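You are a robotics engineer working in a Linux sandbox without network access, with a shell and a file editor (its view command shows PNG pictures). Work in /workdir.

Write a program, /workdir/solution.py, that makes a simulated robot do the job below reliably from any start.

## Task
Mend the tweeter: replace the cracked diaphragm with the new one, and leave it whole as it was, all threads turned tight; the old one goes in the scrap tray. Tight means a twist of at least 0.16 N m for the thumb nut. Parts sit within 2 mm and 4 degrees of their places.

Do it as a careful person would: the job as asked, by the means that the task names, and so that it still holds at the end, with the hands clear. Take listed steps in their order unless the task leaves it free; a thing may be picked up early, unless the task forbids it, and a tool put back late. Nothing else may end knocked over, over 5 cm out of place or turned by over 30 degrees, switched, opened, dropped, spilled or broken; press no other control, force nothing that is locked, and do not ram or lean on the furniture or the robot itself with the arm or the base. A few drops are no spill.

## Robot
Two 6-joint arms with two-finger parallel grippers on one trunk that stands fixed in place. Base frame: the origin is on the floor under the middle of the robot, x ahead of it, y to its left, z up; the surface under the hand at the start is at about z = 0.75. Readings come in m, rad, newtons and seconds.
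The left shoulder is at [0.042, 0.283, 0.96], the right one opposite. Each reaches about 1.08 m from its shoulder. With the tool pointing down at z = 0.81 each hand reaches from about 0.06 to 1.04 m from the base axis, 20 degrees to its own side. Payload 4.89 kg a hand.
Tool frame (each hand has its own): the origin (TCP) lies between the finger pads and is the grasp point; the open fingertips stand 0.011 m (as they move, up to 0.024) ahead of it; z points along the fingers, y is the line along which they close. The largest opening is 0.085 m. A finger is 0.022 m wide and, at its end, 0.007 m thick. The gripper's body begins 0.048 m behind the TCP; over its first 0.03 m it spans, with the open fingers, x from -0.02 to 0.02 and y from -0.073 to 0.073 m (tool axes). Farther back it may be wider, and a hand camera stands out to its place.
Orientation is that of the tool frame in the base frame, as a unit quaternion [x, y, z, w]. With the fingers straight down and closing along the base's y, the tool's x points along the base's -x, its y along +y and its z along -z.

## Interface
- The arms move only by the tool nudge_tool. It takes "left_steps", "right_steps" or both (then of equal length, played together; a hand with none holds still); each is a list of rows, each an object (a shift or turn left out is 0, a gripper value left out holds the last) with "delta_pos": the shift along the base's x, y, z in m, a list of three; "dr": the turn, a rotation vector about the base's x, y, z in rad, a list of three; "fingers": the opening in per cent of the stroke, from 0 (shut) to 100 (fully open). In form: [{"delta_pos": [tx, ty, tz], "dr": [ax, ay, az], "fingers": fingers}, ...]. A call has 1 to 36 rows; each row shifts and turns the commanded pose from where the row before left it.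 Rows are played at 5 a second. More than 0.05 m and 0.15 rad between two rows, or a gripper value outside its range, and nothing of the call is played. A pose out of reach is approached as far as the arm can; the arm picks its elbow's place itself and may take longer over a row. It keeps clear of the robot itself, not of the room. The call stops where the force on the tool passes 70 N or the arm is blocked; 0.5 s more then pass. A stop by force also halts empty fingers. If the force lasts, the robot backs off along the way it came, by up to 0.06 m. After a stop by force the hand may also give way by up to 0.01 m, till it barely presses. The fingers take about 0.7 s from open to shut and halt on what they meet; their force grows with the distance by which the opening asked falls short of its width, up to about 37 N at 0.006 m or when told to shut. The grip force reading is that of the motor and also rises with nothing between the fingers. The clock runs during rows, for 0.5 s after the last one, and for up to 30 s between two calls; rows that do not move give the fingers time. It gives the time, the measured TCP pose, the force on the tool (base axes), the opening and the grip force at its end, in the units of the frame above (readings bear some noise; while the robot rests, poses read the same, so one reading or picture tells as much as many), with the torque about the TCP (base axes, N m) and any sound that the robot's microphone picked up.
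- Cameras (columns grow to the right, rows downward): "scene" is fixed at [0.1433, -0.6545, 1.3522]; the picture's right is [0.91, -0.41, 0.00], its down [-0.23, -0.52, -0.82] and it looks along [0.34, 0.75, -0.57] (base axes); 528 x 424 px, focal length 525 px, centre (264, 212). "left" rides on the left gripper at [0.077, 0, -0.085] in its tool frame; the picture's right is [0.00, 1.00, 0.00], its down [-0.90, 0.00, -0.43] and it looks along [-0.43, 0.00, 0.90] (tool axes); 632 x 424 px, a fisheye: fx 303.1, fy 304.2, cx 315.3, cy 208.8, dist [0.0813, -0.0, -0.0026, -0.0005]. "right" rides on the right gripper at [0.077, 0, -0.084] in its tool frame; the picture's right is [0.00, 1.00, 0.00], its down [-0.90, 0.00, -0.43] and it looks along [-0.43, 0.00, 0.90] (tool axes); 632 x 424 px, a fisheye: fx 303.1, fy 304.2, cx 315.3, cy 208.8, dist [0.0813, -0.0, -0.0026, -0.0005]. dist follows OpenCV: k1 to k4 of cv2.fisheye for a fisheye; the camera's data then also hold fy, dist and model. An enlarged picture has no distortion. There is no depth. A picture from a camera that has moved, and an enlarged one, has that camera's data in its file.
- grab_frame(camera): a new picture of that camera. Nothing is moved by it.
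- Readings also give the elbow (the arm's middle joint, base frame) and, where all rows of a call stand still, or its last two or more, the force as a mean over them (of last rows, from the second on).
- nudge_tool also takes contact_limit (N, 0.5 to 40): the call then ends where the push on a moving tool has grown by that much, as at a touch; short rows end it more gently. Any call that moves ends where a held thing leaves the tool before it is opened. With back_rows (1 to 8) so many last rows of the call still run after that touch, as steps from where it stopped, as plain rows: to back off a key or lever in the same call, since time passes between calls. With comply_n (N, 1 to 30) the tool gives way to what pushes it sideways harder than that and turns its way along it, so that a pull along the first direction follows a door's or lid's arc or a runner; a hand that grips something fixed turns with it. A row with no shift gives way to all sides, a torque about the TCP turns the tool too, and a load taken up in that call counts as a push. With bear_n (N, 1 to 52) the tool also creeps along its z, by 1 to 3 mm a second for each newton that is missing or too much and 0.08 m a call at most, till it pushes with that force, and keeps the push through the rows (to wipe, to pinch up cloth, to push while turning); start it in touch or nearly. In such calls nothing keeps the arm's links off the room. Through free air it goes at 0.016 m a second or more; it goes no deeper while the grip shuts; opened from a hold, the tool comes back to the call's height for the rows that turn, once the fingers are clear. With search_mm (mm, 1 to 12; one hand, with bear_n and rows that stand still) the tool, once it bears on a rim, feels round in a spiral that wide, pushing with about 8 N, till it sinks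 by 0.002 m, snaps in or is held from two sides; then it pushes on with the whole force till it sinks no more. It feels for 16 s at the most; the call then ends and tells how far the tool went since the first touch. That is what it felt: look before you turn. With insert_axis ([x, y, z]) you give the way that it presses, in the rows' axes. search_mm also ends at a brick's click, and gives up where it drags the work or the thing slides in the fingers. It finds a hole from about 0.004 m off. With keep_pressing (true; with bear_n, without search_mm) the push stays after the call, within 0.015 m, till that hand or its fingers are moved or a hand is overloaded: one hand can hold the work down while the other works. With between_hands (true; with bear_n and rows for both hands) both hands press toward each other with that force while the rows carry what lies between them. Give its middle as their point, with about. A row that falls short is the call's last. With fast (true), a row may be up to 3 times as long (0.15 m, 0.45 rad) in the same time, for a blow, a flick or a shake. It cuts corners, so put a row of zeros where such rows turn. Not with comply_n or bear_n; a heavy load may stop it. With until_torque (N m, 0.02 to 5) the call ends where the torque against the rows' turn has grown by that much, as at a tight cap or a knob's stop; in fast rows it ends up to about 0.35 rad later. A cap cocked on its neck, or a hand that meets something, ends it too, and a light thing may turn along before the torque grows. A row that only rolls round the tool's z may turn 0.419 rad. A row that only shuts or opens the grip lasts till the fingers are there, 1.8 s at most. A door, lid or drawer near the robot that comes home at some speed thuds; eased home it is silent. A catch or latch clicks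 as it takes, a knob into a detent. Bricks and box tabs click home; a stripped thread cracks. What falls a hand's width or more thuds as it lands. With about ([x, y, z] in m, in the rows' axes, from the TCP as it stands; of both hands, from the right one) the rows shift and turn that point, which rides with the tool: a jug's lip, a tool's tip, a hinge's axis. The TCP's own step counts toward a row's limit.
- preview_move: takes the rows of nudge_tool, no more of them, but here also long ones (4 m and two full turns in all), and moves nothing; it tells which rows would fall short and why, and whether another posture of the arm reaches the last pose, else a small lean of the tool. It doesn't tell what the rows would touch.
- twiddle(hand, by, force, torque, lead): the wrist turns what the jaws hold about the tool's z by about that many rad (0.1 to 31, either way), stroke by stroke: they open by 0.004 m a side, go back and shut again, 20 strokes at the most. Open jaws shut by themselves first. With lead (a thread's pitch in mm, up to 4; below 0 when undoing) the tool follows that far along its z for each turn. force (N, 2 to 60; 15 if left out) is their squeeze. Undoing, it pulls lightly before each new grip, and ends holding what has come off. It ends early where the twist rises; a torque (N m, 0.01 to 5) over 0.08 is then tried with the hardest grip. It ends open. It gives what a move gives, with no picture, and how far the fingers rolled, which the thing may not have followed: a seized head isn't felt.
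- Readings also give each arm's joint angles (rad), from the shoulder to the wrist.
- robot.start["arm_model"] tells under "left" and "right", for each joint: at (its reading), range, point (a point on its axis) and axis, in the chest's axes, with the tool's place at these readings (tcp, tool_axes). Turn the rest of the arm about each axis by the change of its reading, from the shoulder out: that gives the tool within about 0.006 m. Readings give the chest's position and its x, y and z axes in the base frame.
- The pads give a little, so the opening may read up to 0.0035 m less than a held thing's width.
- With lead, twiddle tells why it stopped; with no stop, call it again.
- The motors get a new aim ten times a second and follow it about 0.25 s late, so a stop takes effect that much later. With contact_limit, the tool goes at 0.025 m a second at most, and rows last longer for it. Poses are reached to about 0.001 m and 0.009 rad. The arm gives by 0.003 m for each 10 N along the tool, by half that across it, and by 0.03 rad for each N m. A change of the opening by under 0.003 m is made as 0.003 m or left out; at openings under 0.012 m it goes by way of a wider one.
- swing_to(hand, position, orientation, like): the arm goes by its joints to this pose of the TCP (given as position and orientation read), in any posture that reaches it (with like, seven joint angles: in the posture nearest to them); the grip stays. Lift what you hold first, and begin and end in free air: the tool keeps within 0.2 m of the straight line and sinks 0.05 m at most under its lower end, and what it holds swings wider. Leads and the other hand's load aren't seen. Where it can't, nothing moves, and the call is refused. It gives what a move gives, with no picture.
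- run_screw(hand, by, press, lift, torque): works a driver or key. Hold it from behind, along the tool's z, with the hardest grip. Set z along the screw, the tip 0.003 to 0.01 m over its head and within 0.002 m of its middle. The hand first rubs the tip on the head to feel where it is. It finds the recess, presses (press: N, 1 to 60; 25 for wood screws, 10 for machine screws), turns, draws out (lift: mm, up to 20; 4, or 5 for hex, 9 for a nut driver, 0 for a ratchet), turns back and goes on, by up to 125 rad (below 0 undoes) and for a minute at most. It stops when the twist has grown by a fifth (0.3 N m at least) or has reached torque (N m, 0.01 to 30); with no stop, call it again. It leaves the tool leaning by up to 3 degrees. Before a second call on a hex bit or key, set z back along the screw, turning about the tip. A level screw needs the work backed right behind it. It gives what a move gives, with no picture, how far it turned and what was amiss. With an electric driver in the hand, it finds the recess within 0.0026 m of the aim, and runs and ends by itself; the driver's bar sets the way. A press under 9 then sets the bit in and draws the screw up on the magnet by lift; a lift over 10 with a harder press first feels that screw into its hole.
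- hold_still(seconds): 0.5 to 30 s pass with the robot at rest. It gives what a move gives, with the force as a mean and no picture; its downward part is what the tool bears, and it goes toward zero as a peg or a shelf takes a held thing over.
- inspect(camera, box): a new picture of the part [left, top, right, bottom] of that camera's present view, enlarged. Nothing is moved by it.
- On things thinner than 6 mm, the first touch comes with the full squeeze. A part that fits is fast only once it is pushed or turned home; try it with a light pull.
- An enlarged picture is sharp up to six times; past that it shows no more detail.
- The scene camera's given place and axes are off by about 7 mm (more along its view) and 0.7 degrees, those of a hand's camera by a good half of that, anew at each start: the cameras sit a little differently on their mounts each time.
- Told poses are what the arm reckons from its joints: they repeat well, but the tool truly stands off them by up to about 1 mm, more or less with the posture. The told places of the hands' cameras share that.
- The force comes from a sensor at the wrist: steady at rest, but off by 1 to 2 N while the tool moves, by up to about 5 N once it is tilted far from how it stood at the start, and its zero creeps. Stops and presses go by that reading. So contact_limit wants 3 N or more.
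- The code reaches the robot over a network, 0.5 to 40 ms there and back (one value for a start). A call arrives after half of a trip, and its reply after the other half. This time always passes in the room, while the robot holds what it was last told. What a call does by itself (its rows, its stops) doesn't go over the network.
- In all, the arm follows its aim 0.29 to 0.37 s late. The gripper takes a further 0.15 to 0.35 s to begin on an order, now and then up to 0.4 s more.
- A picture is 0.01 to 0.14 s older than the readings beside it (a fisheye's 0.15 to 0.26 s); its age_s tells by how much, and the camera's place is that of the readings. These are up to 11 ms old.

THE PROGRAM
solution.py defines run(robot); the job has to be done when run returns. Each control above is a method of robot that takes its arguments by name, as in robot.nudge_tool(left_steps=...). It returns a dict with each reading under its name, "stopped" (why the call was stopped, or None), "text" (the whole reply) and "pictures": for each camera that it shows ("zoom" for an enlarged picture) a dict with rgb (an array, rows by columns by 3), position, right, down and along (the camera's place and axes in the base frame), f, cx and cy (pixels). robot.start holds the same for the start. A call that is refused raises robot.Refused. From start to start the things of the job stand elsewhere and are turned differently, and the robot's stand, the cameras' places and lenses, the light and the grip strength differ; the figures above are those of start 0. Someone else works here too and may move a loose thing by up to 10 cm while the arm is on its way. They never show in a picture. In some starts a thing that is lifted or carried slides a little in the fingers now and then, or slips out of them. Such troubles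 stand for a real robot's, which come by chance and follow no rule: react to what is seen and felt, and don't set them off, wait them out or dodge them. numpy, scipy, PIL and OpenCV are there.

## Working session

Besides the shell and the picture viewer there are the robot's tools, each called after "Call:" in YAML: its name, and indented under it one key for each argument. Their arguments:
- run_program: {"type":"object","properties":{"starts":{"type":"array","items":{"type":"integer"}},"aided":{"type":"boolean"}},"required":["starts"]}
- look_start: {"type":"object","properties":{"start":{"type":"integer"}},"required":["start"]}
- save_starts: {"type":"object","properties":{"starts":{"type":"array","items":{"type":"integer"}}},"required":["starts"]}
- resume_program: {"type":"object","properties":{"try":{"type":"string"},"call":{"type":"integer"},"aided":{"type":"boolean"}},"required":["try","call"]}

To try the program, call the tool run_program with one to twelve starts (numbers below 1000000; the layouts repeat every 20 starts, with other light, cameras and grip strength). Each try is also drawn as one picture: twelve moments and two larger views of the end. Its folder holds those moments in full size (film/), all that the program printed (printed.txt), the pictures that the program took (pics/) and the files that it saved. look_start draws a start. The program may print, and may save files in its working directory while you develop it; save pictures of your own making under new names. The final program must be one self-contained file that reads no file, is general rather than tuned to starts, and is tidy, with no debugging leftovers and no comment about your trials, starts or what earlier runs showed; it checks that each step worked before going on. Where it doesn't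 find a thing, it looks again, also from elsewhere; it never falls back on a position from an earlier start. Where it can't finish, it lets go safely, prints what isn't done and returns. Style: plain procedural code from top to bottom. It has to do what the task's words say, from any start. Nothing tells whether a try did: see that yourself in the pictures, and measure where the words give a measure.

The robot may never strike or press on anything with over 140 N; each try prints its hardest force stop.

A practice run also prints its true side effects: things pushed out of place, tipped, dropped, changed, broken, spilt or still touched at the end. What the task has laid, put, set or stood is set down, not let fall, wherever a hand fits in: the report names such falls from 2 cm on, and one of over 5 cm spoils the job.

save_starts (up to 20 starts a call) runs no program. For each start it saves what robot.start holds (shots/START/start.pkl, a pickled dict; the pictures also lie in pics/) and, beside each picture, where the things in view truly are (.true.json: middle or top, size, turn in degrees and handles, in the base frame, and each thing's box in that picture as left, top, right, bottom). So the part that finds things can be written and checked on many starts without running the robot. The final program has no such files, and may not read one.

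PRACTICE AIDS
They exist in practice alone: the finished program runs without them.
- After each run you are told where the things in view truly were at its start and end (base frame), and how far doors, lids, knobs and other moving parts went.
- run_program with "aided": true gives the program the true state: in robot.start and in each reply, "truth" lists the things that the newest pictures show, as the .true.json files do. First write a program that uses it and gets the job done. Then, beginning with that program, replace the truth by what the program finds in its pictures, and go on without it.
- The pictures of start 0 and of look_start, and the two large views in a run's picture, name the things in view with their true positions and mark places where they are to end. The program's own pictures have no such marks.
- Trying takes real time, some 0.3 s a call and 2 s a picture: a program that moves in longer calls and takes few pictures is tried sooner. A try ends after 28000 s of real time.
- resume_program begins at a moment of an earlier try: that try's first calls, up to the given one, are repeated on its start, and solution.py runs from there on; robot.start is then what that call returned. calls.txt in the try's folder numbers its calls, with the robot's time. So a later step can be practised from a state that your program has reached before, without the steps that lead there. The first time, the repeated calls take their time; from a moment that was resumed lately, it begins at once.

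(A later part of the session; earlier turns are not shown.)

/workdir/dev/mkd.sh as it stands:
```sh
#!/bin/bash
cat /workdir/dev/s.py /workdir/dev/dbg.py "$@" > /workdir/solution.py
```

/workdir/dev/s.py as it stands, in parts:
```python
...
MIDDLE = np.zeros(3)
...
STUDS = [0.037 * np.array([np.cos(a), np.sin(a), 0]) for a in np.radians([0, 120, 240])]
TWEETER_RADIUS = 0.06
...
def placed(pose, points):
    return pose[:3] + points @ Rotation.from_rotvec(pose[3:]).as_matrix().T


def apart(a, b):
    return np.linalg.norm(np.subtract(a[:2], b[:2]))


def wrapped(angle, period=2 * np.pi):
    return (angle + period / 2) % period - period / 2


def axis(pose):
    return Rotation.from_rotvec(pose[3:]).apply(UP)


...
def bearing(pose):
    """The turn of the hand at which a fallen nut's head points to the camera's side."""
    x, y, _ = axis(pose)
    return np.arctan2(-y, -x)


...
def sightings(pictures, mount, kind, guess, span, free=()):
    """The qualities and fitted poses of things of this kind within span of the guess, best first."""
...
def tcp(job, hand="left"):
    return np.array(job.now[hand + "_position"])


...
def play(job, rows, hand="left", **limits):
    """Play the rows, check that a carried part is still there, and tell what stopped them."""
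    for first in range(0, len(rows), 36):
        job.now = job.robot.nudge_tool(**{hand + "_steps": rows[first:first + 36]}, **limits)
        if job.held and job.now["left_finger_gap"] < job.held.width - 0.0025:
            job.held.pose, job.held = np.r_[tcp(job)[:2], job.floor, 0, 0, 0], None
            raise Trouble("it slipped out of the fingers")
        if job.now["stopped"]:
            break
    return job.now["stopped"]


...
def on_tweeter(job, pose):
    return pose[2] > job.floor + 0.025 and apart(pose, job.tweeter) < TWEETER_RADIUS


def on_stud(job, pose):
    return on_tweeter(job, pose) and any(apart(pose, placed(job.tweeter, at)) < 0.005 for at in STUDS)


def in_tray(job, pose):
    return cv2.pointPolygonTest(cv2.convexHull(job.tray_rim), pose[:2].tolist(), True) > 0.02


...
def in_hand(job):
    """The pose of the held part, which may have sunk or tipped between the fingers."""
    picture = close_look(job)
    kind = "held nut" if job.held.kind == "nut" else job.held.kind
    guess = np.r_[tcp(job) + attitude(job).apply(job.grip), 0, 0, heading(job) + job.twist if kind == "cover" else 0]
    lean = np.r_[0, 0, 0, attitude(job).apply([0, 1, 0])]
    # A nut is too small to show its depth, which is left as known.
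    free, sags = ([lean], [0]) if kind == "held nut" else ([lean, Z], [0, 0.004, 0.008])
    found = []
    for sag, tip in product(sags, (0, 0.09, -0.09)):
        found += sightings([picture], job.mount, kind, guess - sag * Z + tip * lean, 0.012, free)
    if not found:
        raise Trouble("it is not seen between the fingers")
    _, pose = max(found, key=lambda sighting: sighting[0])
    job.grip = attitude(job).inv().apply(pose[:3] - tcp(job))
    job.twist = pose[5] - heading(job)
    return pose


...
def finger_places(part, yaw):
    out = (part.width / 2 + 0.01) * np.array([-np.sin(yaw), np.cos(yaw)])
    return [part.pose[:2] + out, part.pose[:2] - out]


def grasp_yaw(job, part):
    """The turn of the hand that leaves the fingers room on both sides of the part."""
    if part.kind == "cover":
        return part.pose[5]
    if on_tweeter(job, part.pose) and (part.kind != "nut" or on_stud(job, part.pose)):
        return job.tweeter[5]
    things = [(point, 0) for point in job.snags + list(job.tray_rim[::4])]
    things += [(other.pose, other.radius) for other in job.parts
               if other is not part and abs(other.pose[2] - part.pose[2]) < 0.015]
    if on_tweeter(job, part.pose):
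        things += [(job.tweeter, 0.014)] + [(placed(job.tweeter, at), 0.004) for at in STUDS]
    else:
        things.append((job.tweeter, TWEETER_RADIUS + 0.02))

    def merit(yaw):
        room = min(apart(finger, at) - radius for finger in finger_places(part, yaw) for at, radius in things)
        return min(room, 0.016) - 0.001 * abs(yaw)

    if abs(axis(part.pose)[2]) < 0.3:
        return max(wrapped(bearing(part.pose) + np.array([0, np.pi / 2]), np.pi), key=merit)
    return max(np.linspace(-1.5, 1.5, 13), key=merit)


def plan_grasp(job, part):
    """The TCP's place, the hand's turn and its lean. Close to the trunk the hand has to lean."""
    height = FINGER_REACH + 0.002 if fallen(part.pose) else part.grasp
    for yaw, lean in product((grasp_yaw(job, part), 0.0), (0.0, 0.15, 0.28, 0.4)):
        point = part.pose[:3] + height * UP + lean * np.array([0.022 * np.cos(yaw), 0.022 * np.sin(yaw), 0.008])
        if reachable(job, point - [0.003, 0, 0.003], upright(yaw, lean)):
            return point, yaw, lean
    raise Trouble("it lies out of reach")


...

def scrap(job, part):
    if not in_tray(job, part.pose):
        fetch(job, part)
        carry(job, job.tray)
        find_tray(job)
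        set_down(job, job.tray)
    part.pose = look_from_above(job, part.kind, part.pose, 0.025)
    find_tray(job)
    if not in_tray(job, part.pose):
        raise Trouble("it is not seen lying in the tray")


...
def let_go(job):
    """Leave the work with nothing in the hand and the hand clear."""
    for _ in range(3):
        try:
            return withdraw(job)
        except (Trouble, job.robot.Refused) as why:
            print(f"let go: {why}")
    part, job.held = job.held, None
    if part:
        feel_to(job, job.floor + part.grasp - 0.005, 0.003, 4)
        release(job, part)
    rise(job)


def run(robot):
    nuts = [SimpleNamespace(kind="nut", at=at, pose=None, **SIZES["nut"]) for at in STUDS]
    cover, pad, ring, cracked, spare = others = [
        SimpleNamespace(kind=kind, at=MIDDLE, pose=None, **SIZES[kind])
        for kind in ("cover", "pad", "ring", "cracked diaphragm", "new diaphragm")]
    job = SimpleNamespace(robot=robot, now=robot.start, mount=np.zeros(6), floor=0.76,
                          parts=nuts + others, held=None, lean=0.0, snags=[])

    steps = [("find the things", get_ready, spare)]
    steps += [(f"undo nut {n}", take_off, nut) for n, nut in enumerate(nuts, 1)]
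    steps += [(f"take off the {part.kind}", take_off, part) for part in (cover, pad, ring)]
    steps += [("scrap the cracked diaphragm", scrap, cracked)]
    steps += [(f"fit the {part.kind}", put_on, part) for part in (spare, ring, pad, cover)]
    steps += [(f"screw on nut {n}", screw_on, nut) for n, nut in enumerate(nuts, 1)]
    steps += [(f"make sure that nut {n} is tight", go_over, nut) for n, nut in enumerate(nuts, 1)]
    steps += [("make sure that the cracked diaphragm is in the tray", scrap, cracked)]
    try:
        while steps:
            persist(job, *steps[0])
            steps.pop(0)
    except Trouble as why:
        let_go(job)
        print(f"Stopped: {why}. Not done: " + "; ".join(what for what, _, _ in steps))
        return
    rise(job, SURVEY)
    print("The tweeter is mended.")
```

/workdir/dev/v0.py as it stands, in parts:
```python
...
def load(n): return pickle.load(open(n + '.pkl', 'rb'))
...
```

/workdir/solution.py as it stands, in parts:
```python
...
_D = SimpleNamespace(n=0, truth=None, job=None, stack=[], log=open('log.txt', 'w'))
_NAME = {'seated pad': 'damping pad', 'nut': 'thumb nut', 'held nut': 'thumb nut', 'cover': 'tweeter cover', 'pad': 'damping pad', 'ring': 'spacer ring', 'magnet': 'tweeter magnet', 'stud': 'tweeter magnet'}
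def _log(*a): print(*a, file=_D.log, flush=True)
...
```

```bash
cd /workdir/dev; cat > t_ih3.py <<'EOF'
from an import *
out=sum([pickle.load(open(f'/tmp/ih2_{k}.pkl','rb')) for k in (0,1)],[])
def old(f): 
    f=[x for x in f if x[3]==0 and x[4]==0]; return max(f,key=lambda x:x[0]) if f else None
def best(f): return max(f,key=lambda x:x[0]) if f else None
def pref(m):
    def g(f): return max(f,key=lambda x:x[0]+m*(x[3]==0 and x[4]==0)) if f else None
    return g
for kind in sorted({o[2] for o in out}):
    O=[o for o in out if o[2]==kind and '022_start46' not in o[0]]
    print(kind,len(O),'time %.2f'%np.mean([o[6] for o in O]))
    for name,f in (('old',old),('best',best),('pref.05',pref(0.05))):
        R=[(o,f(o[5])) for o in O]
        E=np.array([[*r[1],np.linalg.norm(r[2][:2])-o[3]['tilt']] for o,r in R if r])
        xy=np.linalg.norm(E[:,:2],axis=1)
        print('   ',name,'none',sum(r is None for o,r in R),'mean',E.mean(0),'sd',E.std(0),'xy>2:',(xy>2).sum(),'xy>3:',(xy>3).sum(),'|z|>2.5:',(abs(E[:,2])>2.5).sum(),'tilt>2',(abs(E[:,3])>2).sum(), 'tilt>4',(abs(E[:,3])>4).sum())
    for o in O:
        r=best(o[5])
        if r and (np.linalg.norm(r[1][:2])>2.7 or abs(r[1][2])>3 or abs(np.linalg.norm(r[2][:2])-o[3]['tilt'])>4):
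            q=old(o[5]); print('      ',o[0][-11:],o[1],o[3]['tilt'],'best %.2f'%r[0],r[1].round(1),r[2].round(1),r[3:],'old',q and ('%.2f'%q[0],q[1].round(1),q[2].round(1)))
EOF
python t_ih3.py | sed 's/array//g' | cut -c1-190
```

```text
cover 139 time 1.56
    old none 1 mean [-0.26 -0.01  0.18  0.21] sd [0.83 0.53 0.82 0.58] xy>2: 3 xy>3: 3 |z|>2.5: 3 tilt>2 3 tilt>4 0
    best none 0 mean [-0.16 -0.06  0.03  0.22] sd [0.46 0.48 0.48 0.43] xy>2: 0 xy>3: 0 |z|>2.5: 0 tilt>2 0 tilt>4 0
    pref.05 none 0 mean [-0.15 -0.06  0.04  0.19] sd [0.46 0.48 0.47 0.41] xy>2: 0 xy>3: 0 |z|>2.5: 0 tilt>2 0 tilt>4 0
cracked diaphragm 47 time 1.37
    old none 0 mean [-0.04  0.04 -0.27  0.44] sd [0.54 0.46 0.45 0.49] xy>2: 0 xy>3: 0 |z|>2.5: 0 tilt>2 0 tilt>4 0
    best none 0 mean [ 0.17  0.08 -0.56  0.69] sd [0.65 0.45 0.6  0.68] xy>2: 0 xy>3: 0 |z|>2.5: 0 tilt>2 0 tilt>4 0
    pref.05 none 0 mean [ 0.08  0.07 -0.44  0.6 ] sd [0.66 0.46 0.56 0.6 ] xy>2: 0 xy>3: 0 |z|>2.5: 0 tilt>2 0 tilt>4 0
held nut 421 time 0.24
    old none 0 mean [ 0.    0.04 -0.18  0.14] sd [0.9  0.46 0.56 0.99] xy>2: 5 xy>3: 1 |z|>2.5: 1 tilt>2 13 tilt>4 7
    best none 0 mean [ 0.07  0.03 -0.18  0.28] sd [0.61 0.45 0.56 1.43] xy>2: 7 xy>3: 0 |z|>2.5: 1 tilt>2 15 tilt>4 10
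    pref.05 none 0 mean [ 0.05  0.03 -0.18  0.22] sd [0.6  0.45 0.56 1.28] xy>2: 6 xy>3: 0 |z|>2.5: 1 tilt>2 14 tilt>4 9
       022_start49 68 0 best 0.56 [ 2.4 -0.8 -0.9] [  0.  -10.6   0. ] (0, -0.09) old ('0.55', ([ 2.5, -0.8, -0.9]), ([  0. , -11.1,   0. ]))
       022_start49 70 5 best 0.64 [ 2.3 -0.4  0. ] [  0.  -16.1  -0. ] (0, -0.09) old ('0.46', ([-0.6, -0.2,  0.4]), ([ 0. , -0.1, -0. ]))
       022_start55 68 1 best 0.64 [ 1.7 -0.6  0.7] [ -0.  -10.2   0. ] (0, -0.09) old ('0.63', ([-0.8, -0.5,  0.8]), ([ 0. ,  4.4, -0. ]))
       022_start55 74 1 best 0.62 [ 1.8 -0.3 -0.4] [ 0.  -9.8 -0. ] (0, -0.09) old ('0.47', ([-0.5, -0.2, -0.3]), ([-0. ,  3.8,  0. ]))
       023_start68 63 0 best 0.82 [0.4 0.2 0.1] [-0.  -4.6  0. ] (0, -0.09) old ('0.79', ([0.4, 0.2, 0.1]), ([-0. , -4.6,  0. ]))
       023_start74 61 0 best 0.67 [ 0.4  0.3 -0.5] [ 0.  -6.2  0. ] (0, -0.09) old ('0.63', ([-0.9,  0.1, -0.5]), ([-0. ,  5.2, -0. ]))
       022_start49 69 5 best 0.51 [ 2.3 -0.6 -0.8] [  0.  -15.6  -0. ] (0, -0.09) old ('0.49', ([-0.4, -0.5, -0.4]), ([-0. ,  0.3,  0. ]))
       022_start49 71 5 best 0.55 [-0.5 -0.3 -0.2] [ 0.  -0.1 -0. ] (0, -0.09) old ('0.54', ([-0.5, -0.3, -0.2]), ([ 0. , -0.4, -0. ]))
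       022_start55 69 5 best 0.60 [-1.2 -0.   0.5] [ 0.   0.7 -0. ] (0, 0) old ('0.60', ([-1.2, -0. ,  0.5]), ([ 0. ,  0.7, -0. ]))
       022_start55 75 3 best 0.66 [ 2.1  0.  -0.4] [  0.  -14.3  -0. ] (0, -0.09) old ('0.47', ([-14.1,   2.1,  -0.1]), ([ 0. , -2.8, -0. ]))
       025_start84 20 0 best 0.70 [-2.8  0.1  3.6] [ 0.   1.2 -0. ] (0, 0) old ('0.70', ([-2.8,  0.1,  3.6]), ([ 0. ,  1.2, -0. ]))
new diaphragm 107 time 0.83
    old none 1 mean [-0.12  0.06 -0.12  0.21] sd [0.44 0.46 0.48 0.6 ] xy>2: 0 xy>3: 0 |z|>2.5: 0 tilt>2 0 tilt>4 0
    best none 0 mean [-0.01  0.06 -0.23  0.18] sd [0.79 0.48 0.74 0.84] xy>2: 1 xy>3: 1 |z|>2.5: 1 tilt>2 1 tilt>4 1
    pref.05 none 0 mean [-0.05  0.05 -0.18  0.17] sd [0.78 0.48 0.71 0.81] xy>2: 1 xy>3: 1 |z|>2.5: 1 tilt>2 1 tilt>4 1
       026_start76 53 7 best 0.75 [ 6.5 -1.3 -5.3] [-0.   1.5  0. ] (0.008, 0) old None
pad 171 time 0.99
    old none 0 mean [ 0.91 -0.07 -1.42  0.07] sd [0.47 0.48 0.48 0.68] xy>2: 2 xy>3: 0 |z|>2.5: 2 tilt>2 2 tilt>4 0
    best none 0 mean [ 0.92 -0.07 -1.43  0.13] sd [0.48 0.48 0.49 0.74] xy>2: 1 xy>3: 0 |z|>2.5: 6 tilt>2 5 tilt>4 0
    pref.05 none 0 mean [ 0.92 -0.07 -1.42  0.09] sd [0.48 0.48 0.49 0.71] xy>2: 3 xy>3: 0 |z|>2.5: 3 tilt>2 3 tilt>4 0
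ring 158 time 1.11
    old none 0 mean [ 0.45 -0.04 -0.64  0.35] sd [0.45 0.52 0.42 0.84] xy>2: 0 xy>3: 0 |z|>2.5: 0 tilt>2 6 tilt>4 1
    best none 0 mean [ 0.45 -0.04 -0.65  0.32] sd [0.45 0.52 0.4  0.61] xy>2: 0 xy>3: 0 |z|>2.5: 0 tilt>2 2 tilt>4 0
    pref.05 none 0 mean [ 0.45 -0.04 -0.65  0.32] sd [0.45 0.52 0.41 0.64] xy>2: 0 xy>3: 0 |z|>2.5: 0 tilt>2 3 tilt>4 0
```

```bash
cd /workdir; python - <<'EOF'
s=open('dev/s.py').read()
def rep(a,b):
    global s
    assert s.count(a)==1,(s.count(a),a)
    s=s.replace(a,b)
rep('''        found += sightings([picture], job.mount, kind, guess - sag * Z + tip * lean, 0.012, free)
''','''        found += sightings([picture], job.mount, kind, guess - sag * Z + tip * lean, 0.012, free)
        if any(quality > 0.8 for quality, _ in found):
            break
''')
old=s[s.index('def grasp_yaw('):s.index('def plan_grasp(')]
rep(old,'''def grasp_yaw(job, part):
    """The turn of the hand that leaves the fingers room on both sides of the part."""
    if part.kind == "cover":
        return part.pose[5]
    if part.kind == "nut" and on_stud(job, part.pose):
        return job.tweeter[5]
    yaws = np.linspace(-1.5, 1.5, 13)
    things = [(point, 0) for point in job.snags + list(job.tray_rim[::4])]
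    things += [(other.pose, other.radius) for other in job.parts
               if abs(other.pose[2] - part.pose[2]) < 0.015 and apart(other.pose, part.pose) > other.radius]
    if not on_tweeter(job, part.pose):
        things.append((job.tweeter, TWEETER_RADIUS + 0.02))
    elif part.kind == "nut":
        things += [(job.tweeter, 0.014)] + [(placed(job.tweeter, at), 0.004) for at in STUDS]
    else:
        things += [(placed(job.tweeter, at), 0.001) for at in STUDS]
        yaws = job.tweeter[5] + np.radians([0, 60, -60])
    if abs(axis(part.pose)[2]) < 0.3:
        yaws = wrapped(bearing(part.pose) + np.array([0, np.pi / 2]), np.pi)

    def merit(yaw):
        room = min(apart(finger, at) - radius for finger in finger_places(part, yaw) for at, radius in things)
        return min(room, 0.016) - 0.001 * abs(yaw)

    return max(yaws, key=merit)


''')
rep('''            job.held.pose, job.held = np.r_[tcp(job)[:2], job.floor, 0, 0, 0], None
''','''            part, job.held = job.held, None
            part.pose, part.dropped = np.r_[tcp(job)[:2], job.floor, 0, 0, 0], True
''')
rep('''def scrap(job, part):
    if not in_tray(job, part.pose):
''','''def scrap(job, part):
    """Lay the part in the tray. If it has fallen in, try once to lay it down anew."""
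    if part.dropped or not in_tray(job, part.pose):
        part.dropped = False
''')
rep('''kind="nut", at=at, pose=None, **''','''kind="nut", at=at, pose=None, dropped=False, **''')
rep('''at=MIDDLE, pose=None, **''','''at=MIDDLE, pose=None, dropped=False, **''')
open('dev/s.py','w').write(s)
EOF
cat > dev/x6.py <<'EOF'

# ---- practice only: let parts fall at random moments, and see how the program recovers
_play = play
_S = SimpleNamespace(rng=None, drops={}, P=0.008, LIFT=0.3, at=None)
_fetch = fetch
def fetch(job, part, grasp=None):
    _S.at = part.pose[2] + part.grasp + _S.rng.uniform(0.025, 0.06) if _S.rng.random() < _S.LIFT else None
    return _fetch(job, part, grasp)

def play(job, rows, hand="left", **limits):
    part = job.held
    steps = np.array([r.get('delta_pos', [0, 0, 0]) for r in rows], float)
    k = None
    if part and _S.drops.get(id(part), 0) < 2:
        zs = tcp(job)[2] + np.cumsum(steps[:, 2])
        if _S.at and zs.max() > _S.at: k, _S.at = int(np.argmax(zs > _S.at)), None; k = max(0, k - 1)
        elif np.linalg.norm(steps.sum(0)) > 0.02 and _S.rng.random() < _S.P * min(len(rows), 4): k = _S.rng.integers(len(rows))
    if k is not None:
        _S.drops[id(part)] = _S.drops.get(id(part), 0) + 1
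        head = [dict(r) for r in rows[:k + 3]]
        head[k]['fingers'] = (part.width + 0.004) / 0.00085
        job.held = None
        stopped = _play(job, head, hand, **limits)
        job.robot.hold_still(seconds=0.5)
        job.held = part
        _log('FORCED', part.kind, '/'.join(_D.stack), 'row', k, 'of', len(rows), 'tcp', tcp(job) - job.tweeter[:3])
        print('FORCED', _D.stack[-1])
        _play(job, [{'fingers': (part.width - 0.004) / 0.00085}])
        if stopped or not rows[k + 3:]: return stopped
        rows = rows[k + 3:]
    return _play(job, rows, hand, **limits)

_search = search
def search(job, part):
    try: _search(job, part)
    finally:
        ts = [t for t in _D.truth if t['name'] == _NAME.get(part.kind, part.kind)]
        _log('SEARCH', part.kind, None if part.pose is None else (part.pose - np.r_[job.tweeter[:3], 0, 0, 0]).round(3), [(np.round(np.array(t['centre']) - job.tweeter[:3], 3).tolist(), t['tilt']) for t in ts], 'pic', _D.n)

_run6 = run
def run(robot):
    _S.rng = np.random.default_rng(int(robot.start['pictures']['scene']['rgb'].sum()) % 100000)
    _run6(robot)
EOF
bash dev/mkd.sh dev/x6.py; python -c "import ast;ast.parse(open('solution.py').read())"
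```

```text
(no output)
```

Call:
run_program:
  starts: [76,77,79,80,82,83,86,88]
  aided: true

```text
start 76: the program ran to its end; ended at 1323 s after 936 calls; force stops 0; side effects: none; picture: runs/027_start76/film.png
truly, at the start (base frame, m): new diaphragm middle [0.437, 0.102, 0.768], turned -90.0 degrees; tweeter cover middle [0.392, 0.23, 0.822], turned -90.0 degrees; thumb nut middle [0.429, 0.23, 0.846], turned -90.0 degrees; thumb nut middle [0.374, 0.262, 0.846], turned -90.0 degrees; thumb nut middle [0.374, 0.198, 0.846], turned -90.0 degrees; scrap tray top [0.377, -0.015, 0.764], turned -90.0 degrees; tweeter leaflet middle [0.606, 0.148, 0.881], turned -90.0 degrees; adding machine total key middle [0.729, -0.029, 0.781], slid to -0.0 (shut 0.0, open 0.003); heavy stapler lever middle [0.837, 0.435, 0.954], turned to -0.0 degrees (shut 0.0, open 32.0); adding machine three key middle [0.756, -0.029, 0.787], slid to -0.0 (shut 0.0, open 0.003); adding machine plus key middle [0.756, -0.057, 0.787], slid to -0.0 (shut 0.0, open 0.003); scrap tray middle [0.377, -0.015, 0.772], turned -90.0 degrees; adding machine six key middle [0.783, -0.029, 0.793], slid to -0.0 (shut 0.0, open 0.003); adding machine minus key middle [0.783, -0.057, 0.793], slid to -0.0 (shut 0.0, open 0.003); staple strip middle [0.58, 0.49, 0.755], turned -90.0 degrees; pencil middle [0.64, 0.575, 0.753], turned -90.0 degrees
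truly, at the end (base frame, m): tweeter cover middle [0.391, 0.23, 0.822], turned -90.0 degrees; thumb nut middle [0.427, 0.229, 0.846], turned 115.0 degrees; thumb nut middle [0.372, 0.262, 0.846], turned 130.0 degrees; thumb nut middle [0.372, 0.198, 0.846], turned 180.0 degrees; cracked diaphragm middle [0.369, -0.017, 0.772], turned -90.0 degrees; scrap tray top [0.376, -0.015, 0.764], turned -90.0 degrees; scrap tray middle [0.376, -0.015, 0.772], turned -90.0 degrees; wad of receipts middle [0.43, -0.57, 0.754], turned -76.0 degrees; tax form middle [0.335, -0.62, 0.756], its own corners [[0.171, -0.56, 0.735], [0.236, -0.766, 0.751], [0.501, -0.68, 0.758], [0.434, -0.474, 0.758]], 100% lying open; tweeter leaflet middle [0.606, 0.148, 0.881], turned -90.0 degrees; tweeter magnet middle [0.39, 0.23, 0.804], turned -90.0 degrees; repair work board middle [0.392, 0.23, 0.758], turned -90.0 degrees
truly, parts that move: adding machine total key slides from 0 (shut) to 3 (open) mm: -0 at the start, -0 to -0 on the way, -0 at the end; heavy stapler lever turns from 0 (shut) to 32 (open) degrees: -0 at the start, -0 to -0 on the way, -0 at the end; adding machine three key slides from 0 (shut) to 3 (open) mm: -0 at the start, -0 to -0 on the way, -0 at the end; adding machine plus key slides from 0 (shut) to 3 (open) mm: -0 at the start, -0 to -0 on the way, -0 at the end; adding machine six key slides from 0 (shut) to 3 (open) mm: -0 at the start, -0 to -0 on the way, -0 at the end; adding machine minus key slides from 0 (shut) to 3 (open) mm: -0 at the start, -0 to -0 on the way, -0 at the end
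FORCED fetch
take off the cover: it slipped out of the fingers
FORCED fetch
take off the cover: it slipped out of the fingers
FORCED fetch
take off the pad: it slipped out of the fingers
FORCED fetch
take off the pad: it slipped out of the fingers
FORCED fetch
scrap the cracked diaphragm: it slipped out of the fingers
FORCED carry
screw on nut 2: it slipped out of the fingers
FORCED carry
screw on nut 3: it slipped out of the fingers
FORCED carry
screw on nut 3: it slipped out of the fingers
The tweeter is mended.
t 1323.1 floor 0.7598 mount [-0.0024  0.0008 -0.001   0.0016  0.0049  0.0056]

start 77: the program ran to its end; ended at 1571 s after 1041 calls; force stops 0; side effects: none; picture: runs/027_start77/film.png
truly, at the start (base frame, m): new diaphragm middle [0.487, -0.048, 0.768], turned -90.0 degrees; tweeter cover middle [0.442, 0.08, 0.822], turned -90.0 degrees; thumb nut middle [0.479, 0.08, 0.846], turned -90.0 degrees; thumb nut middle [0.424, 0.112, 0.846], turned -90.0 degrees; thumb nut middle [0.424, 0.048, 0.846], turned -90.0 degrees; scrap tray top [0.427, -0.165, 0.764], turned -90.0 degrees; scrap tray middle [0.427, -0.165, 0.772], turned -90.0 degrees; tweeter leaflet middle [0.661, -0.002, 0.881], turned -91.0 degrees; paper roll middle [0.625, 0.255, 0.778], turned 180.0 degrees; staple strip middle [0.63, 0.34, 0.755], turned -90.0 degrees; heavy stapler lever middle [0.887, 0.285, 0.954], turned to -0.0 degrees (shut 0.0, open 32.0); adding machine plus key middle [0.806, -0.207, 0.787], slid to -0.0 (shut 0.0, open 0.003); letter middle [0.668, -0.4, 0.752], turned -178.0 degrees; pencil middle [0.69, 0.425, 0.753], turned -90.0 degrees; letter middle [0.668, -0.4, 0.751], turned 180.0 degrees; tweeter magnet middle [0.442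, 0.08, 0.804], turned -90.0 degrees
truly, at the end (base frame, m): tweeter cover middle [0.442, 0.081, 0.822], turned -90.0 degrees; thumb nut middle [0.479, 0.081, 0.846], turned 177.0 degrees; thumb nut middle [0.424, 0.112, 0.846], turned 178.0 degrees; thumb nut middle [0.424, 0.048, 0.846], turned 133.0 degrees; cracked diaphragm middle [0.42, -0.165, 0.772], turned -89.0 degrees; scrap tray top [0.427, -0.165, 0.764], turned -90.0 degrees; scrap tray middle [0.427, -0.165, 0.772], turned -90.0 degrees; tweeter leaflet middle [0.661, -0.002, 0.881], turned -91.0 degrees; tweeter magnet middle [0.442, 0.08, 0.804], turned -90.0 degrees; repair work board middle [0.442, 0.08, 0.758], turned -90.0 degrees; wad of receipts middle [0.48, -0.72, 0.754], turned -76.0 degrees; letter middle [0.668, -0.4, 0.752], turned -178.0 degrees; letter middle [0.668, -0.4, 0.751], turned 180.0 degrees
truly, parts that move: heavy stapler lever turns from 0 (shut) to 32 (open) degrees: -0 at the start, -0 to -0 on the way, -0 at the end; adding machine plus key slides from 0 (shut) to 3 (open) mm: -0 at the start, -0 to -0 on the way, -0 at the end; adding machine minus key slides from 0 (shut) to 3 (open) mm: -0 at the start, -0 to -0 on the way, -0 at the end; adding machine clear key slides from 0 (shut) to 3 (open) mm: -0 at the start, -0 to -0 on the way, -0 at the end
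FORCED fetch
undo nut 3: it slipped out of the fingers
undo nut 3: the fingers did not close on it
undo nut 3: the fingers did not close on it
FORCED set_down
take off the cover: it slipped out of the fingers
FORCED carry
fit the new diaphragm: it slipped out of the fingers
FORCED carry
fit the ring: it slipped out of the fingers
FORCED carry
fit the ring: it slipped out of the fingers
FORCED carry
screw on nut 2: it slipped out of the fingers
The tweeter is mended.
t 1570.7 floor 0.7593 mount [-0.0052  0.0031  0.0013 -0.0036 -0.0038 -0.002 ]

start 79: the program ran to its end; ended at 1361 s after 928 calls; force stops 0; side effects: none; picture: runs/027_start79/film.png
truly, at the start (base frame, m): new diaphragm middle [0.387, -0.048, 0.768], turned -90.0 degrees; tweeter cover middle [0.342, 0.08, 0.822], turned -90.0 degrees; thumb nut middle [0.379, 0.08, 0.846], turned -90.0 degrees; thumb nut middle [0.324, 0.112, 0.846], turned -90.0 degrees; thumb nut middle [0.324, 0.048, 0.846], turned -90.0 degrees; scrap tray top [0.327, -0.165, 0.764], turned -90.0 degrees; heavy stapler lever middle [0.787, 0.285, 0.954], turned to -0.0 degrees (shut 0.0, open 32.0); adding machine plus key middle [0.706, -0.207, 0.787], slid to -0.0 (shut 0.0, open 0.003); adding machine total key middle [0.679, -0.179, 0.781], slid to -0.0 (shut 0.0, open 0.003); adding machine three key middle [0.706, -0.179, 0.787], slid to -0.0 (shut 0.0, open 0.003); adding machine minus key middle [0.733, -0.207, 0.793], slid to -0.0 (shut 0.0, open 0.003); adding machine six key middle [0.733, -0.179, 0.793], slid to -0.0 (shut 0.0, open 0.003); adding machine zero key middle [0.679, -0.151, 0.781], slid to -0.0 (shut 0.0, open 0.003); adding machine two key middle [0.706, -0.151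, 0.787], slid to -0.0 (shut 0.0, open 0.003); adding machine clear key middle [0.761, -0.207, 0.799], slid to -0.0 (shut 0.0, open 0.003); tweeter leaflet middle [0.552, -0.046, 0.881], turned -93.0 degrees
truly, at the end (base frame, m): tweeter cover middle [0.341, 0.081, 0.822], turned -92.0 degrees; thumb nut middle [0.378, 0.08, 0.846], turned 161.0 degrees; thumb nut middle [0.323, 0.113, 0.846], turned 179.0 degrees; thumb nut middle [0.322, 0.049, 0.846], turned 177.0 degrees; cracked diaphragm middle [0.321, -0.165, 0.772], turned -90.0 degrees; scrap tray top [0.327, -0.165, 0.764], turned -90.0 degrees; scrap tray middle [0.327, -0.165, 0.772], turned -90.0 degrees; tweeter leaflet middle [0.552, -0.046, 0.881], turned -93.0 degrees; letter middle [0.568, -0.4, 0.752], turned -178.0 degrees; letter middle [0.568, -0.4, 0.751], turned 180.0 degrees; tweeter magnet middle [0.341, 0.081, 0.804], turned -91.0 degrees; wad of receipts middle [0.38, -0.72, 0.754], turned -76.0 degrees; repair work board middle [0.342, 0.08, 0.758], turned -90.0 degrees
truly, parts that move: heavy stapler lever turns from 0 (shut) to 32 (open) degrees: -0 at the start, -0 to -0 on the way, -0 at the end; adding machine plus key slides from 0 (shut) to 3 (open) mm: -0 at the start, -0 to -0 on the way, -0 at the end; adding machine total key slides from 0 (shut) to 3 (open) mm: -0 at the start, -0 to -0 on the way, -0 at the end; adding machine three key slides from 0 (shut) to 3 (open) mm: -0 at the start, -0 to -0 on the way, -0 at the end; adding machine minus key slides from 0 (shut) to 3 (open) mm: -0 at the start, -0 to -0 on the way, -0 at the end; adding machine six key slides from 0 (shut) to 3 (open) mm: -0 at the start, -0 to -0 on the way, -0 at the end; adding machine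 zero key slides from 0 (shut) to 3 (open) mm: -0 at the start, -0 to -0 on the way, -0 at the end; adding machine two key slides from 0 (shut) to 3 (open) mm: -0 at the start, -0 to -0 on the way, -0 at the end
FORCED set_down
undo nut 2: it slipped out of the fingers
fit the new diaphragm: the fingers met something on the way down
FORCED carry
fit the new diaphragm: it slipped out of the fingers
FORCED carry
fit the pad: it slipped out of the fingers
FORCED carry
screw on nut 1: it slipped out of the fingers
FORCED carry
screw on nut 1: it slipped out of the fingers
FORCED carry
screw on nut 2: it slipped out of the fingers
The tweeter is mended.
t 1360.7 floor 0.7597 mount [-0.0013  0.0016 -0.     -0.0039 -0.0025  0.0038]

start 80: the program ran to its end; ended at 1195 s after 831 calls; force stops 0; side effects: none; picture: runs/027_start80/film.png
truly, at the start (base frame, m): new diaphragm middle [0.487, -0.098, 0.768], turned -90.0 degrees; tweeter cover middle [0.442, 0.03, 0.822], turned -90.0 degrees; thumb nut middle [0.479, 0.03, 0.846], turned -90.0 degrees; thumb nut middle [0.424, 0.062, 0.846], turned -90.0 degrees; thumb nut middle [0.423, -0.002, 0.846], turned -90.0 degrees; scrap tray top [0.427, -0.215, 0.764], turned -90.0 degrees; heavy stapler lever middle [0.887, 0.235, 0.954], turned to -0.0 degrees (shut 0.0, open 32.0); paper roll middle [0.625, 0.205, 0.778], turned 180.0 degrees; staple strip middle [0.63, 0.29, 0.755], turned -90.0 degrees; letter middle [0.668, -0.45, 0.752], turned -178.0 degrees; adding machine total key middle [0.779, -0.229, 0.781], slid to -0.0 (shut 0.0, open 0.003); letter middle [0.668, -0.45, 0.751], turned 180.0 degrees; adding machine plus key middle [0.806, -0.257, 0.787], slid to -0.0 (shut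 0.0, open 0.003); adding machine three key middle [0.806, -0.229, 0.787], slid to -0.0 (shut 0.0, open 0.003); adding machine zero key middle [0.779, -0.201, 0.781], slid to -0.0 (shut 0.0, open 0.003); adding machine minus key middle [0.833, -0.257, 0.793], slid to -0.0 (shut 0.0, open 0.003)
truly, at the end (base frame, m): tweeter cover middle [0.442, 0.029, 0.822], turned -90.0 degrees; thumb nut middle [0.479, 0.028, 0.846], turned -129.0 degrees; thumb nut middle [0.424, 0.061, 0.846], turned -175.0 degrees; thumb nut middle [0.423, -0.003, 0.846], turned -128.0 degrees; cracked diaphragm middle [0.422, -0.215, 0.772], turned -89.0 degrees; scrap tray top [0.427, -0.216, 0.764], turned -90.0 degrees; scrap tray middle [0.427, -0.216, 0.772], turned -90.0 degrees; tweeter leaflet middle [0.65, -0.06, 0.881], turned -90.0 degrees; tweeter magnet middle [0.442, 0.029, 0.804], turned -91.0 degrees; repair work board middle [0.442, 0.029, 0.758], turned -90.0 degrees; letter middle [0.668, -0.45, 0.752], turned -178.0 degrees; letter middle [0.668, -0.45, 0.751], turned 180.0 degrees
truly, parts that move: heavy stapler lever turns from 0 (shut) to 32 (open) degrees: -0 at the start, -0 to -0 on the way, -0 at the end; adding machine total key slides from 0 (shut) to 3 (open) mm: -0 at the start, -0 to -0 on the way, -0 at the end; adding machine plus key slides from 0 (shut) to 3 (open) mm: -0 at the start, -0 to -0 on the way, -0 at the end; adding machine three key slides from 0 (shut) to 3 (open) mm: -0 at the start, -0 to -0 on the way, -0 at the end; adding machine zero key slides from 0 (shut) to 3 (open) mm: -0 at the start, -0 to -0 on the way, -0 at the end; adding machine minus key slides from 0 (shut) to 3 (open) mm: -0 at the start, -0 to -0 on the way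, -0 at the end; adding machine two key slides from 0 (shut) to 3 (open) mm: -0 at the start, -0 to -0 on the way, -0 at the end; hole punch lever turns from 0 (shut) to 34 (open) degrees: -0 at the start, -0 to -0 on the way, -0 at the end
FORCED fetch
take off the cover: it slipped out of the fingers
FORCED fetch
take off the cover: it slipped out of the fingers
FORCED fetch
take off the ring: it slipped out of the fingers
The tweeter is mended.
t 1194.7 floor 0.7594 mount [-0.0016 -0.0033 -0.0018 -0.0003  0.0039  0.0057]

start 82: the program ran to its end; ended at 1241 s after 841 calls; force stops 0; side effects: none; picture: runs/027_start82/film.png
truly, at the start (base frame, m): new diaphragm middle [0.437, -0.048, 0.768], turned -90.0 degrees; tweeter cover middle [0.392, 0.08, 0.822], turned -90.0 degrees; thumb nut middle [0.429, 0.08, 0.846], turned -90.0 degrees; thumb nut middle [0.374, 0.112, 0.846], turned -90.0 degrees; thumb nut middle [0.374, 0.048, 0.846], turned -90.0 degrees; scrap tray top [0.377, -0.165, 0.764], turned -90.0 degrees; paper roll middle [0.575, 0.255, 0.778], turned 180.0 degrees; adding machine total key middle [0.729, -0.179, 0.781], slid to -0.0 (shut 0.0, open 0.003); adding machine plus key middle [0.756, -0.207, 0.787], slid to -0.0 (shut 0.0, open 0.003); tweeter leaflet middle [0.612, -0.02, 0.881], turned -90.0 degrees; adding machine three key middle [0.756, -0.179, 0.787], slid to -0.0 (shut 0.0, open 0.003); tweeter magnet middle [0.392, 0.08, 0.804], turned -90.0 degrees; adding machine minus key middle [0.783, -0.207, 0.793], slid to -0.0 (shut 0.0, open 0.003); staple strip middle [0.58, 0.34, 0.755], turned -90.0 degrees; heavy stapler lever middle [0.837, 0.285, 0.954], turned to -0.0 degrees (shut 0.0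, open 32.0); adding machine six key middle [0.783, -0.179, 0.793], slid to -0.0 (shut 0.0, open 0.003)
truly, at the end (base frame, m): tweeter cover middle [0.393, 0.079, 0.822], turned -90.0 degrees; thumb nut middle [0.43, 0.079, 0.846], turned 177.0 degrees; thumb nut middle [0.374, 0.112, 0.846], turned 175.0 degrees; thumb nut middle [0.374, 0.048, 0.846], turned 161.0 degrees; cracked diaphragm middle [0.374, -0.165, 0.772], turned -90.0 degrees; scrap tray top [0.377, -0.165, 0.764], turned -90.0 degrees; scrap tray middle [0.377, -0.165, 0.772], turned -90.0 degrees; tweeter leaflet middle [0.612, -0.02, 0.881], turned -90.0 degrees; tweeter magnet middle [0.393, 0.08, 0.804], turned -90.0 degrees; letter middle [0.618, -0.4, 0.752], turned -178.0 degrees; letter middle [0.618, -0.4, 0.751], turned 180.0 degrees; wad of receipts middle [0.43, -0.72, 0.754], turned -76.0 degrees; repair work board middle [0.392, 0.08, 0.758], turned -90.0 degrees
truly, parts that move: adding machine total key slides from 0 (shut) to 3 (open) mm: -0 at the start, -0 to -0 on the way, -0 at the end; adding machine plus key slides from 0 (shut) to 3 (open) mm: -0 at the start, -0 to -0 on the way, -0 at the end; adding machine three key slides from 0 (shut) to 3 (open) mm: -0 at the start, -0 to -0 on the way, -0 at the end; adding machine minus key slides from 0 (shut) to 3 (open) mm: -0 at the start, -0 to -0 on the way, -0 at the end; heavy stapler lever turns from 0 (shut) to 32 (open) degrees: -0 at the start, -0 to -0 on the way, -0 at the end; adding machine six key slides from 0 (shut) to 3 (open) mm: -0 at the start, -0 to -0 on the way, -0 at the end; adding machine clear key slides from 0 (shut) to 3 (open) mm: -0 at the start, -0 to -0 on the way, -0 at the end; adding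 machine nine key slides from 0 (shut) to 3 (open) mm: -0 at the start, -0 to -0 on the way, -0 at the end
FORCED fetch
take off the ring: it slipped out of the fingers
FORCED carry
fit the new diaphragm: it slipped out of the fingers
FORCED carry
fit the new diaphragm: it slipped out of the fingers
fit the new diaphragm: the fingers met something on the way down
FORCED carry
fit the ring: it slipped out of the fingers
The tweeter is mended.
t 1241.3 floor 0.7598 mount [ 0.0001  0.0015  0.0087  0.0082  0.0055 -0.0025]

start 83: the program ran to its end; ended at 1259 s after 877 calls; force stops 0; side effects: none; picture: runs/027_start83/film.png
truly, at the start (base frame, m): new diaphragm middle [0.487, 0.052, 0.768], turned -90.0 degrees; tweeter cover middle [0.442, 0.18, 0.822], turned -90.0 degrees; thumb nut middle [0.479, 0.18, 0.846], turned -90.0 degrees; thumb nut middle [0.424, 0.212, 0.846], turned -90.0 degrees; thumb nut middle [0.424, 0.148, 0.846], turned -90.0 degrees; scrap tray top [0.427, -0.065, 0.764], turned -90.0 degrees; heavy stapler lever middle [0.887, 0.385, 0.954], turned to -0.0 degrees (shut 0.0, open 32.0); paper roll middle [0.625, 0.355, 0.778], turned 180.0 degrees; staple strip middle [0.63, 0.44, 0.755], turned -90.0 degrees; pencil middle [0.69, 0.525, 0.753], turned -90.0 degrees; pencil middle [0.69, 0.549, 0.753], turned -90.0 degrees; pencil middle [0.69, 0.573, 0.753], turned -90.0 degrees; pencil middle [0.69, 0.597, 0.753], turned -90.0 degrees; label cassette middle [0.67, 0.67, 0.774], turned -90.0 degrees; scrap tray middle [0.427, -0.065, 0.772], turned -90.0 degrees; label printer print key middle [0.863, 0.645, 0.836], slid to -0.0 (shut 0.0, open 0.003)
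truly, at the end (base frame, m): tweeter cover middle [0.442, 0.18, 0.822], turned -90.0 degrees; thumb nut middle [0.48, 0.179, 0.846], turned 179.0 degrees; thumb nut middle [0.424, 0.212, 0.846], turned 177.0 degrees; thumb nut middle [0.424, 0.147, 0.846], turned 179.0 degrees; cracked diaphragm middle [0.425, -0.066, 0.772], turned -91.0 degrees; scrap tray top [0.427, -0.065, 0.764], turned -90.0 degrees; scrap tray middle [0.427, -0.065, 0.772], turned -90.0 degrees; wad of receipts middle [0.48, -0.62, 0.754], turned -76.0 degrees; tweeter leaflet middle [0.66, 0.097, 0.881], turned -88.0 degrees; tax form middle [0.385, -0.67, 0.756], its own corners [[0.221, -0.61, 0.735], [0.286, -0.816, 0.751], [0.551, -0.73, 0.758], [0.484, -0.524, 0.758]], 100% lying open; tweeter magnet middle [0.443, 0.179, 0.804], turned -90.0 degrees; repair work board middle [0.442, 0.18, 0.758], turned -90.0 degrees
truly, parts that move: heavy stapler lever turns from 0 (shut) to 32 (open) degrees: -0 at the start, -0 to -0 on the way, -0 at the end; label printer print key slides from 0 (shut) to 3 (open) mm: -0 at the start, -0 to -0 on the way, -0 at the end; adding machine total key slides from 0 (shut) to 3 (open) mm: -0 at the start, -0 to -0 on the way, -0 at the end; adding machine three key slides from 0 (shut) to 3 (open) mm: -0 at the start, -0 to -0 on the way, -0 at the end; adding machine plus key slides from 0 (shut) to 3 (open) mm: -0 at the start, -0 to -0 on the way, -0 at the end; adding machine six key slides from 0 (shut) to 3 (open) mm: -0 at the start, -0 to -0 on the way, -0 at the end; adding machine minus key slides from 0 (shut) to 3 (open) mm: -0 at the start, -0 to -0 on the way, -0 at the end
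FORCED set_down
undo nut 3: it slipped out of the fingers
FORCED fetch
take off the cover: it slipped out of the fingers
FORCED fetch
scrap the cracked diaphragm: it slipped out of the fingers
FORCED carry
fit the ring: it slipped out of the fingers
FORCED carry
fit the pad: it slipped out of the fingers
FORCED insert
fit the cover: it slipped out of the fingers
The tweeter is mended.
t 1258.6 floor 0.7598 mount [ 0.0019 -0.0006  0.0027  0.0037 -0.0007 -0.0098]

start 86: the program ran to its end; ended at 1183 s after 825 calls; force stops 0; side effects: none; picture: runs/027_start86/film.png
truly, at the start (base frame, m): new diaphragm middle [0.387, 0.052, 0.768], turned -90.0 degrees; tweeter cover middle [0.342, 0.18, 0.822], turned -90.0 degrees; thumb nut middle [0.379, 0.18, 0.846], turned -90.0 degrees; thumb nut middle [0.324, 0.212, 0.846], turned -90.0 degrees; thumb nut middle [0.324, 0.148, 0.846], turned -90.0 degrees; scrap tray top [0.327, -0.065, 0.764], turned -90.0 degrees; heavy stapler lever middle [0.787, 0.385, 0.954], turned to -0.0 degrees (shut 0.0, open 32.0); tweeter leaflet middle [0.551, 0.088, 0.881], turned -90.0 degrees; pencil middle [0.59, 0.525, 0.753], turned -90.0 degrees; pencil middle [0.59, 0.549, 0.753], turned -90.0 degrees; pencil middle [0.59, 0.573, 0.753], turned -90.0 degrees; staple strip middle [0.53, 0.44, 0.755], turned -90.0 degrees; pencil middle [0.59, 0.597, 0.753], turned -90.0 degrees; label printer print key middle [0.763, 0.645, 0.836], slid to -0.0 (shut 0.0, open 0.003); paper roll middle [0.525, 0.355, 0.778], turned 180.0 degrees; adding machine two key middle [0.706, -0.051, 0.787], slid to -0.0 (shut 0.0, open 0.003)
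truly, at the end (base frame, m): tweeter cover middle [0.342, 0.179, 0.822], turned -91.0 degrees; thumb nut middle [0.379, 0.179, 0.846], turned 177.0 degrees; thumb nut middle [0.324, 0.212, 0.846], turned -146.0 degrees; thumb nut middle [0.323, 0.148, 0.846], turned -40.0 degrees; cracked diaphragm middle [0.319, -0.067, 0.772], turned -89.0 degrees; scrap tray top [0.327, -0.065, 0.764], turned -90.0 degrees; scrap tray middle [0.327, -0.065, 0.772], turned -90.0 degrees; wad of receipts middle [0.38, -0.62, 0.754], turned -76.0 degrees; tweeter leaflet middle [0.551, 0.088, 0.881], turned -90.0 degrees; tweeter magnet middle [0.342, 0.18, 0.804], turned -91.0 degrees; tax form middle [0.285, -0.67, 0.756], its own corners [[0.121, -0.61, 0.735], [0.186, -0.816, 0.751], [0.451, -0.73, 0.758], [0.384, -0.524, 0.758]], 100% lying open; letter middle [0.568, -0.3, 0.752], turned -178.0 degrees; letter middle [0.568, -0.3, 0.751], turned 180.0 degrees; repair work board middle [0.342, 0.18, 0.758], turned -90.0 degrees
truly, parts that move: heavy stapler lever turns from 0 (shut) to 32 (open) degrees: -0 at the start, -0 to -0 on the way, -0 at the end; label printer print key slides from 0 (shut) to 3 (open) mm: -0 at the start, -0 to -0 on the way, -0 at the end; adding machine two key slides from 0 (shut) to 3 (open) mm: -0 at the start, -0 to -0 on the way, -0 at the end; adding machine one key slides from 0 (shut) to 3 (open) mm: -0 at the start, -0 to -0 on the way, -0 at the end; adding machine five key slides from 0 (shut) to 3 (open) mm: -0 at the start, -0 to -0 on the way, -0 at the end; adding machine six key slides from 0 (shut) to 3 (open) mm: -0 at the start, -0 to -0 on the way, -0 at the end; adding machine four key slides from 0 (shut) to 3 (open)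 mm: -0 at the start, -0 to -0 on the way, -0 at the end; adding machine minus key slides from 0 (shut) to 3 (open) mm: -0 at the start, -0 to -0 on the way, -0 at the end
FORCED carry
undo nut 3: it slipped out of the fingers
FORCED carry
fit the new diaphragm: it slipped out of the fingers
FORCED carry
screw on nut 1: it slipped out of the fingers
The tweeter is mended.
t 1183.2 floor 0.7598 mount [-0.0011 -0.0018  0.0002 -0.0066 -0.0032 -0.0028]

start 88: the program ran to its end; ended at 954 s after 725 calls; force stops 0; side effects: none; picture: runs/027_start88/film.png
truly, at the start (base frame, m): new diaphragm middle [0.387, 0.002, 0.768], turned -90.0 degrees; tweeter cover middle [0.342, 0.13, 0.822], turned -90.0 degrees; thumb nut middle [0.379, 0.13, 0.846], turned -90.0 degrees; thumb nut middle [0.324, 0.162, 0.846], turned -90.0 degrees; thumb nut middle [0.324, 0.098, 0.846], turned -90.0 degrees; scrap tray top [0.327, -0.115, 0.764], turned -90.0 degrees; heavy stapler lever middle [0.787, 0.335, 0.954], turned to -0.0 degrees (shut 0.0, open 32.0); tweeter leaflet middle [0.565, 0.033, 0.881], turned -90.0 degrees; adding machine zero key middle [0.679, -0.101, 0.781], slid to -0.0 (shut 0.0, open 0.003); adding machine total key middle [0.679, -0.129, 0.781], slid to -0.0 (shut 0.0, open 0.003); adding machine one key middle [0.706, -0.073, 0.787], slid to -0.0 (shut 0.0, open 0.003); adding machine two key middle [0.706, -0.101, 0.787], slid to -0.0 (shut 0.0, open 0.003); adding machine three key middle [0.706, -0.129, 0.787], slid to -0.0 (shut 0.0, open 0.003); adding machine four key middle [0.733, -0.073, 0.793], slid to -0.0 (shut 0.0, open 0.003); adding machine five key middle [0.733, -0.101, 0.793], slid to -0.0 (shut 0.0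, open 0.003); adding machine plus key middle [0.706, -0.157, 0.787], slid to -0.0 (shut 0.0, open 0.003)
truly, at the end (base frame, m): new diaphragm middle [0.342, 0.129, 0.806], turned -90.0 degrees; spacer ring middle [0.342, 0.13, 0.815], turned -74.0 degrees; damping pad middle [0.341, 0.13, 0.824], turned -89.0 degrees; tweeter cover middle [0.356, 0.34, 0.784], turned 81.0 degrees; thumb nut middle [0.322, 0.016, 0.77], turned -159.0 degrees; thumb nut middle [0.278, -0.014, 0.77], turned -159.0 degrees; thumb nut middle [0.274, 0.04, 0.77], turned -155.0 degrees; cracked diaphragm middle [0.322, -0.115, 0.772], turned -89.0 degrees; scrap tray top [0.327, -0.115, 0.764], turned -90.0 degrees; paper roll middle [0.525, 0.305, 0.778], turned 180.0 degrees; staple strip middle [0.53, 0.39, 0.755], turned -90.0 degrees; tweeter magnet middle [0.342, 0.129, 0.804], turned -90.0 degrees; repair work board middle [0.342, 0.13, 0.758], turned -90.0 degrees; pencil middle [0.59, 0.475, 0.753], turned -90.0 degrees; pencil middle [0.59, 0.499, 0.753], turned -90.0 degrees; pencil middle [0.59, 0.523, 0.753], turned -90.0 degrees
truly, parts that move: heavy stapler lever turns from 0 (shut) to 32 (open) degrees: -0 at the start, -0 to -0 on the way, -0 at the end; adding machine zero key slides from 0 (shut) to 3 (open) mm: -0 at the start, -0 to -0 on the way, -0 at the end; adding machine total key slides from 0 (shut) to 3 (open) mm: -0 at the start, -0 to -0 on the way, -0 at the end; adding machine one key slides from 0 (shut) to 3 (open) mm: -0 at the start, -0 to -0 on the way, -0 at the end; adding machine two key slides from 0 (shut) to 3 (open) mm: -0 at the start, -0 to -0 on the way, -0 at the end; adding machine three key slides from 0 (shut) to 3 (open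) mm: -0 at the start, -0 to -0 on the way, -0 at the end; adding machine four key slides from 0 (shut) to 3 (open) mm: -0 at the start, -0 to -0 on the way, -0 at the end; adding machine five key slides from 0 (shut) to 3 (open) mm: -0 at the start, -0 to -0 on the way, -0 at the end
FORCED set_down
undo nut 3: it slipped out of the fingers
FORCED set_down
take off the cover: it slipped out of the fingers
FORCED fetch
take off the ring: it slipped out of the fingers
FORCED fetch
take off the ring: it slipped out of the fingers
FORCED fetch
scrap the cracked diaphragm: it slipped out of the fingers
FORCED carry
fit the pad: it slipped out of the fingers
FORCED carry
fit the cover: it slipped out of the fingers
fit the cover: the fingers did not close on it
fit the cover: the fingers did not close on it
fit the cover: the fingers did not close on it
fit the cover: the fingers did not close on it
fit the cover: the fingers did not close on it
Stopped: could not fit the cover. Not done: fit the cover; screw on nut 1; screw on nut 2; screw on nut 3; make sure that nut 1 is tight; make sure that nut 2 is tight; make sure that nut 3 is tight; make sure that the cracked diaphragm is in the tray
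t 954.5 floor 0.7598 mount [-0.0021 -0.0013  0.0024 -0.0066 -0.0008  0.001 ]
```

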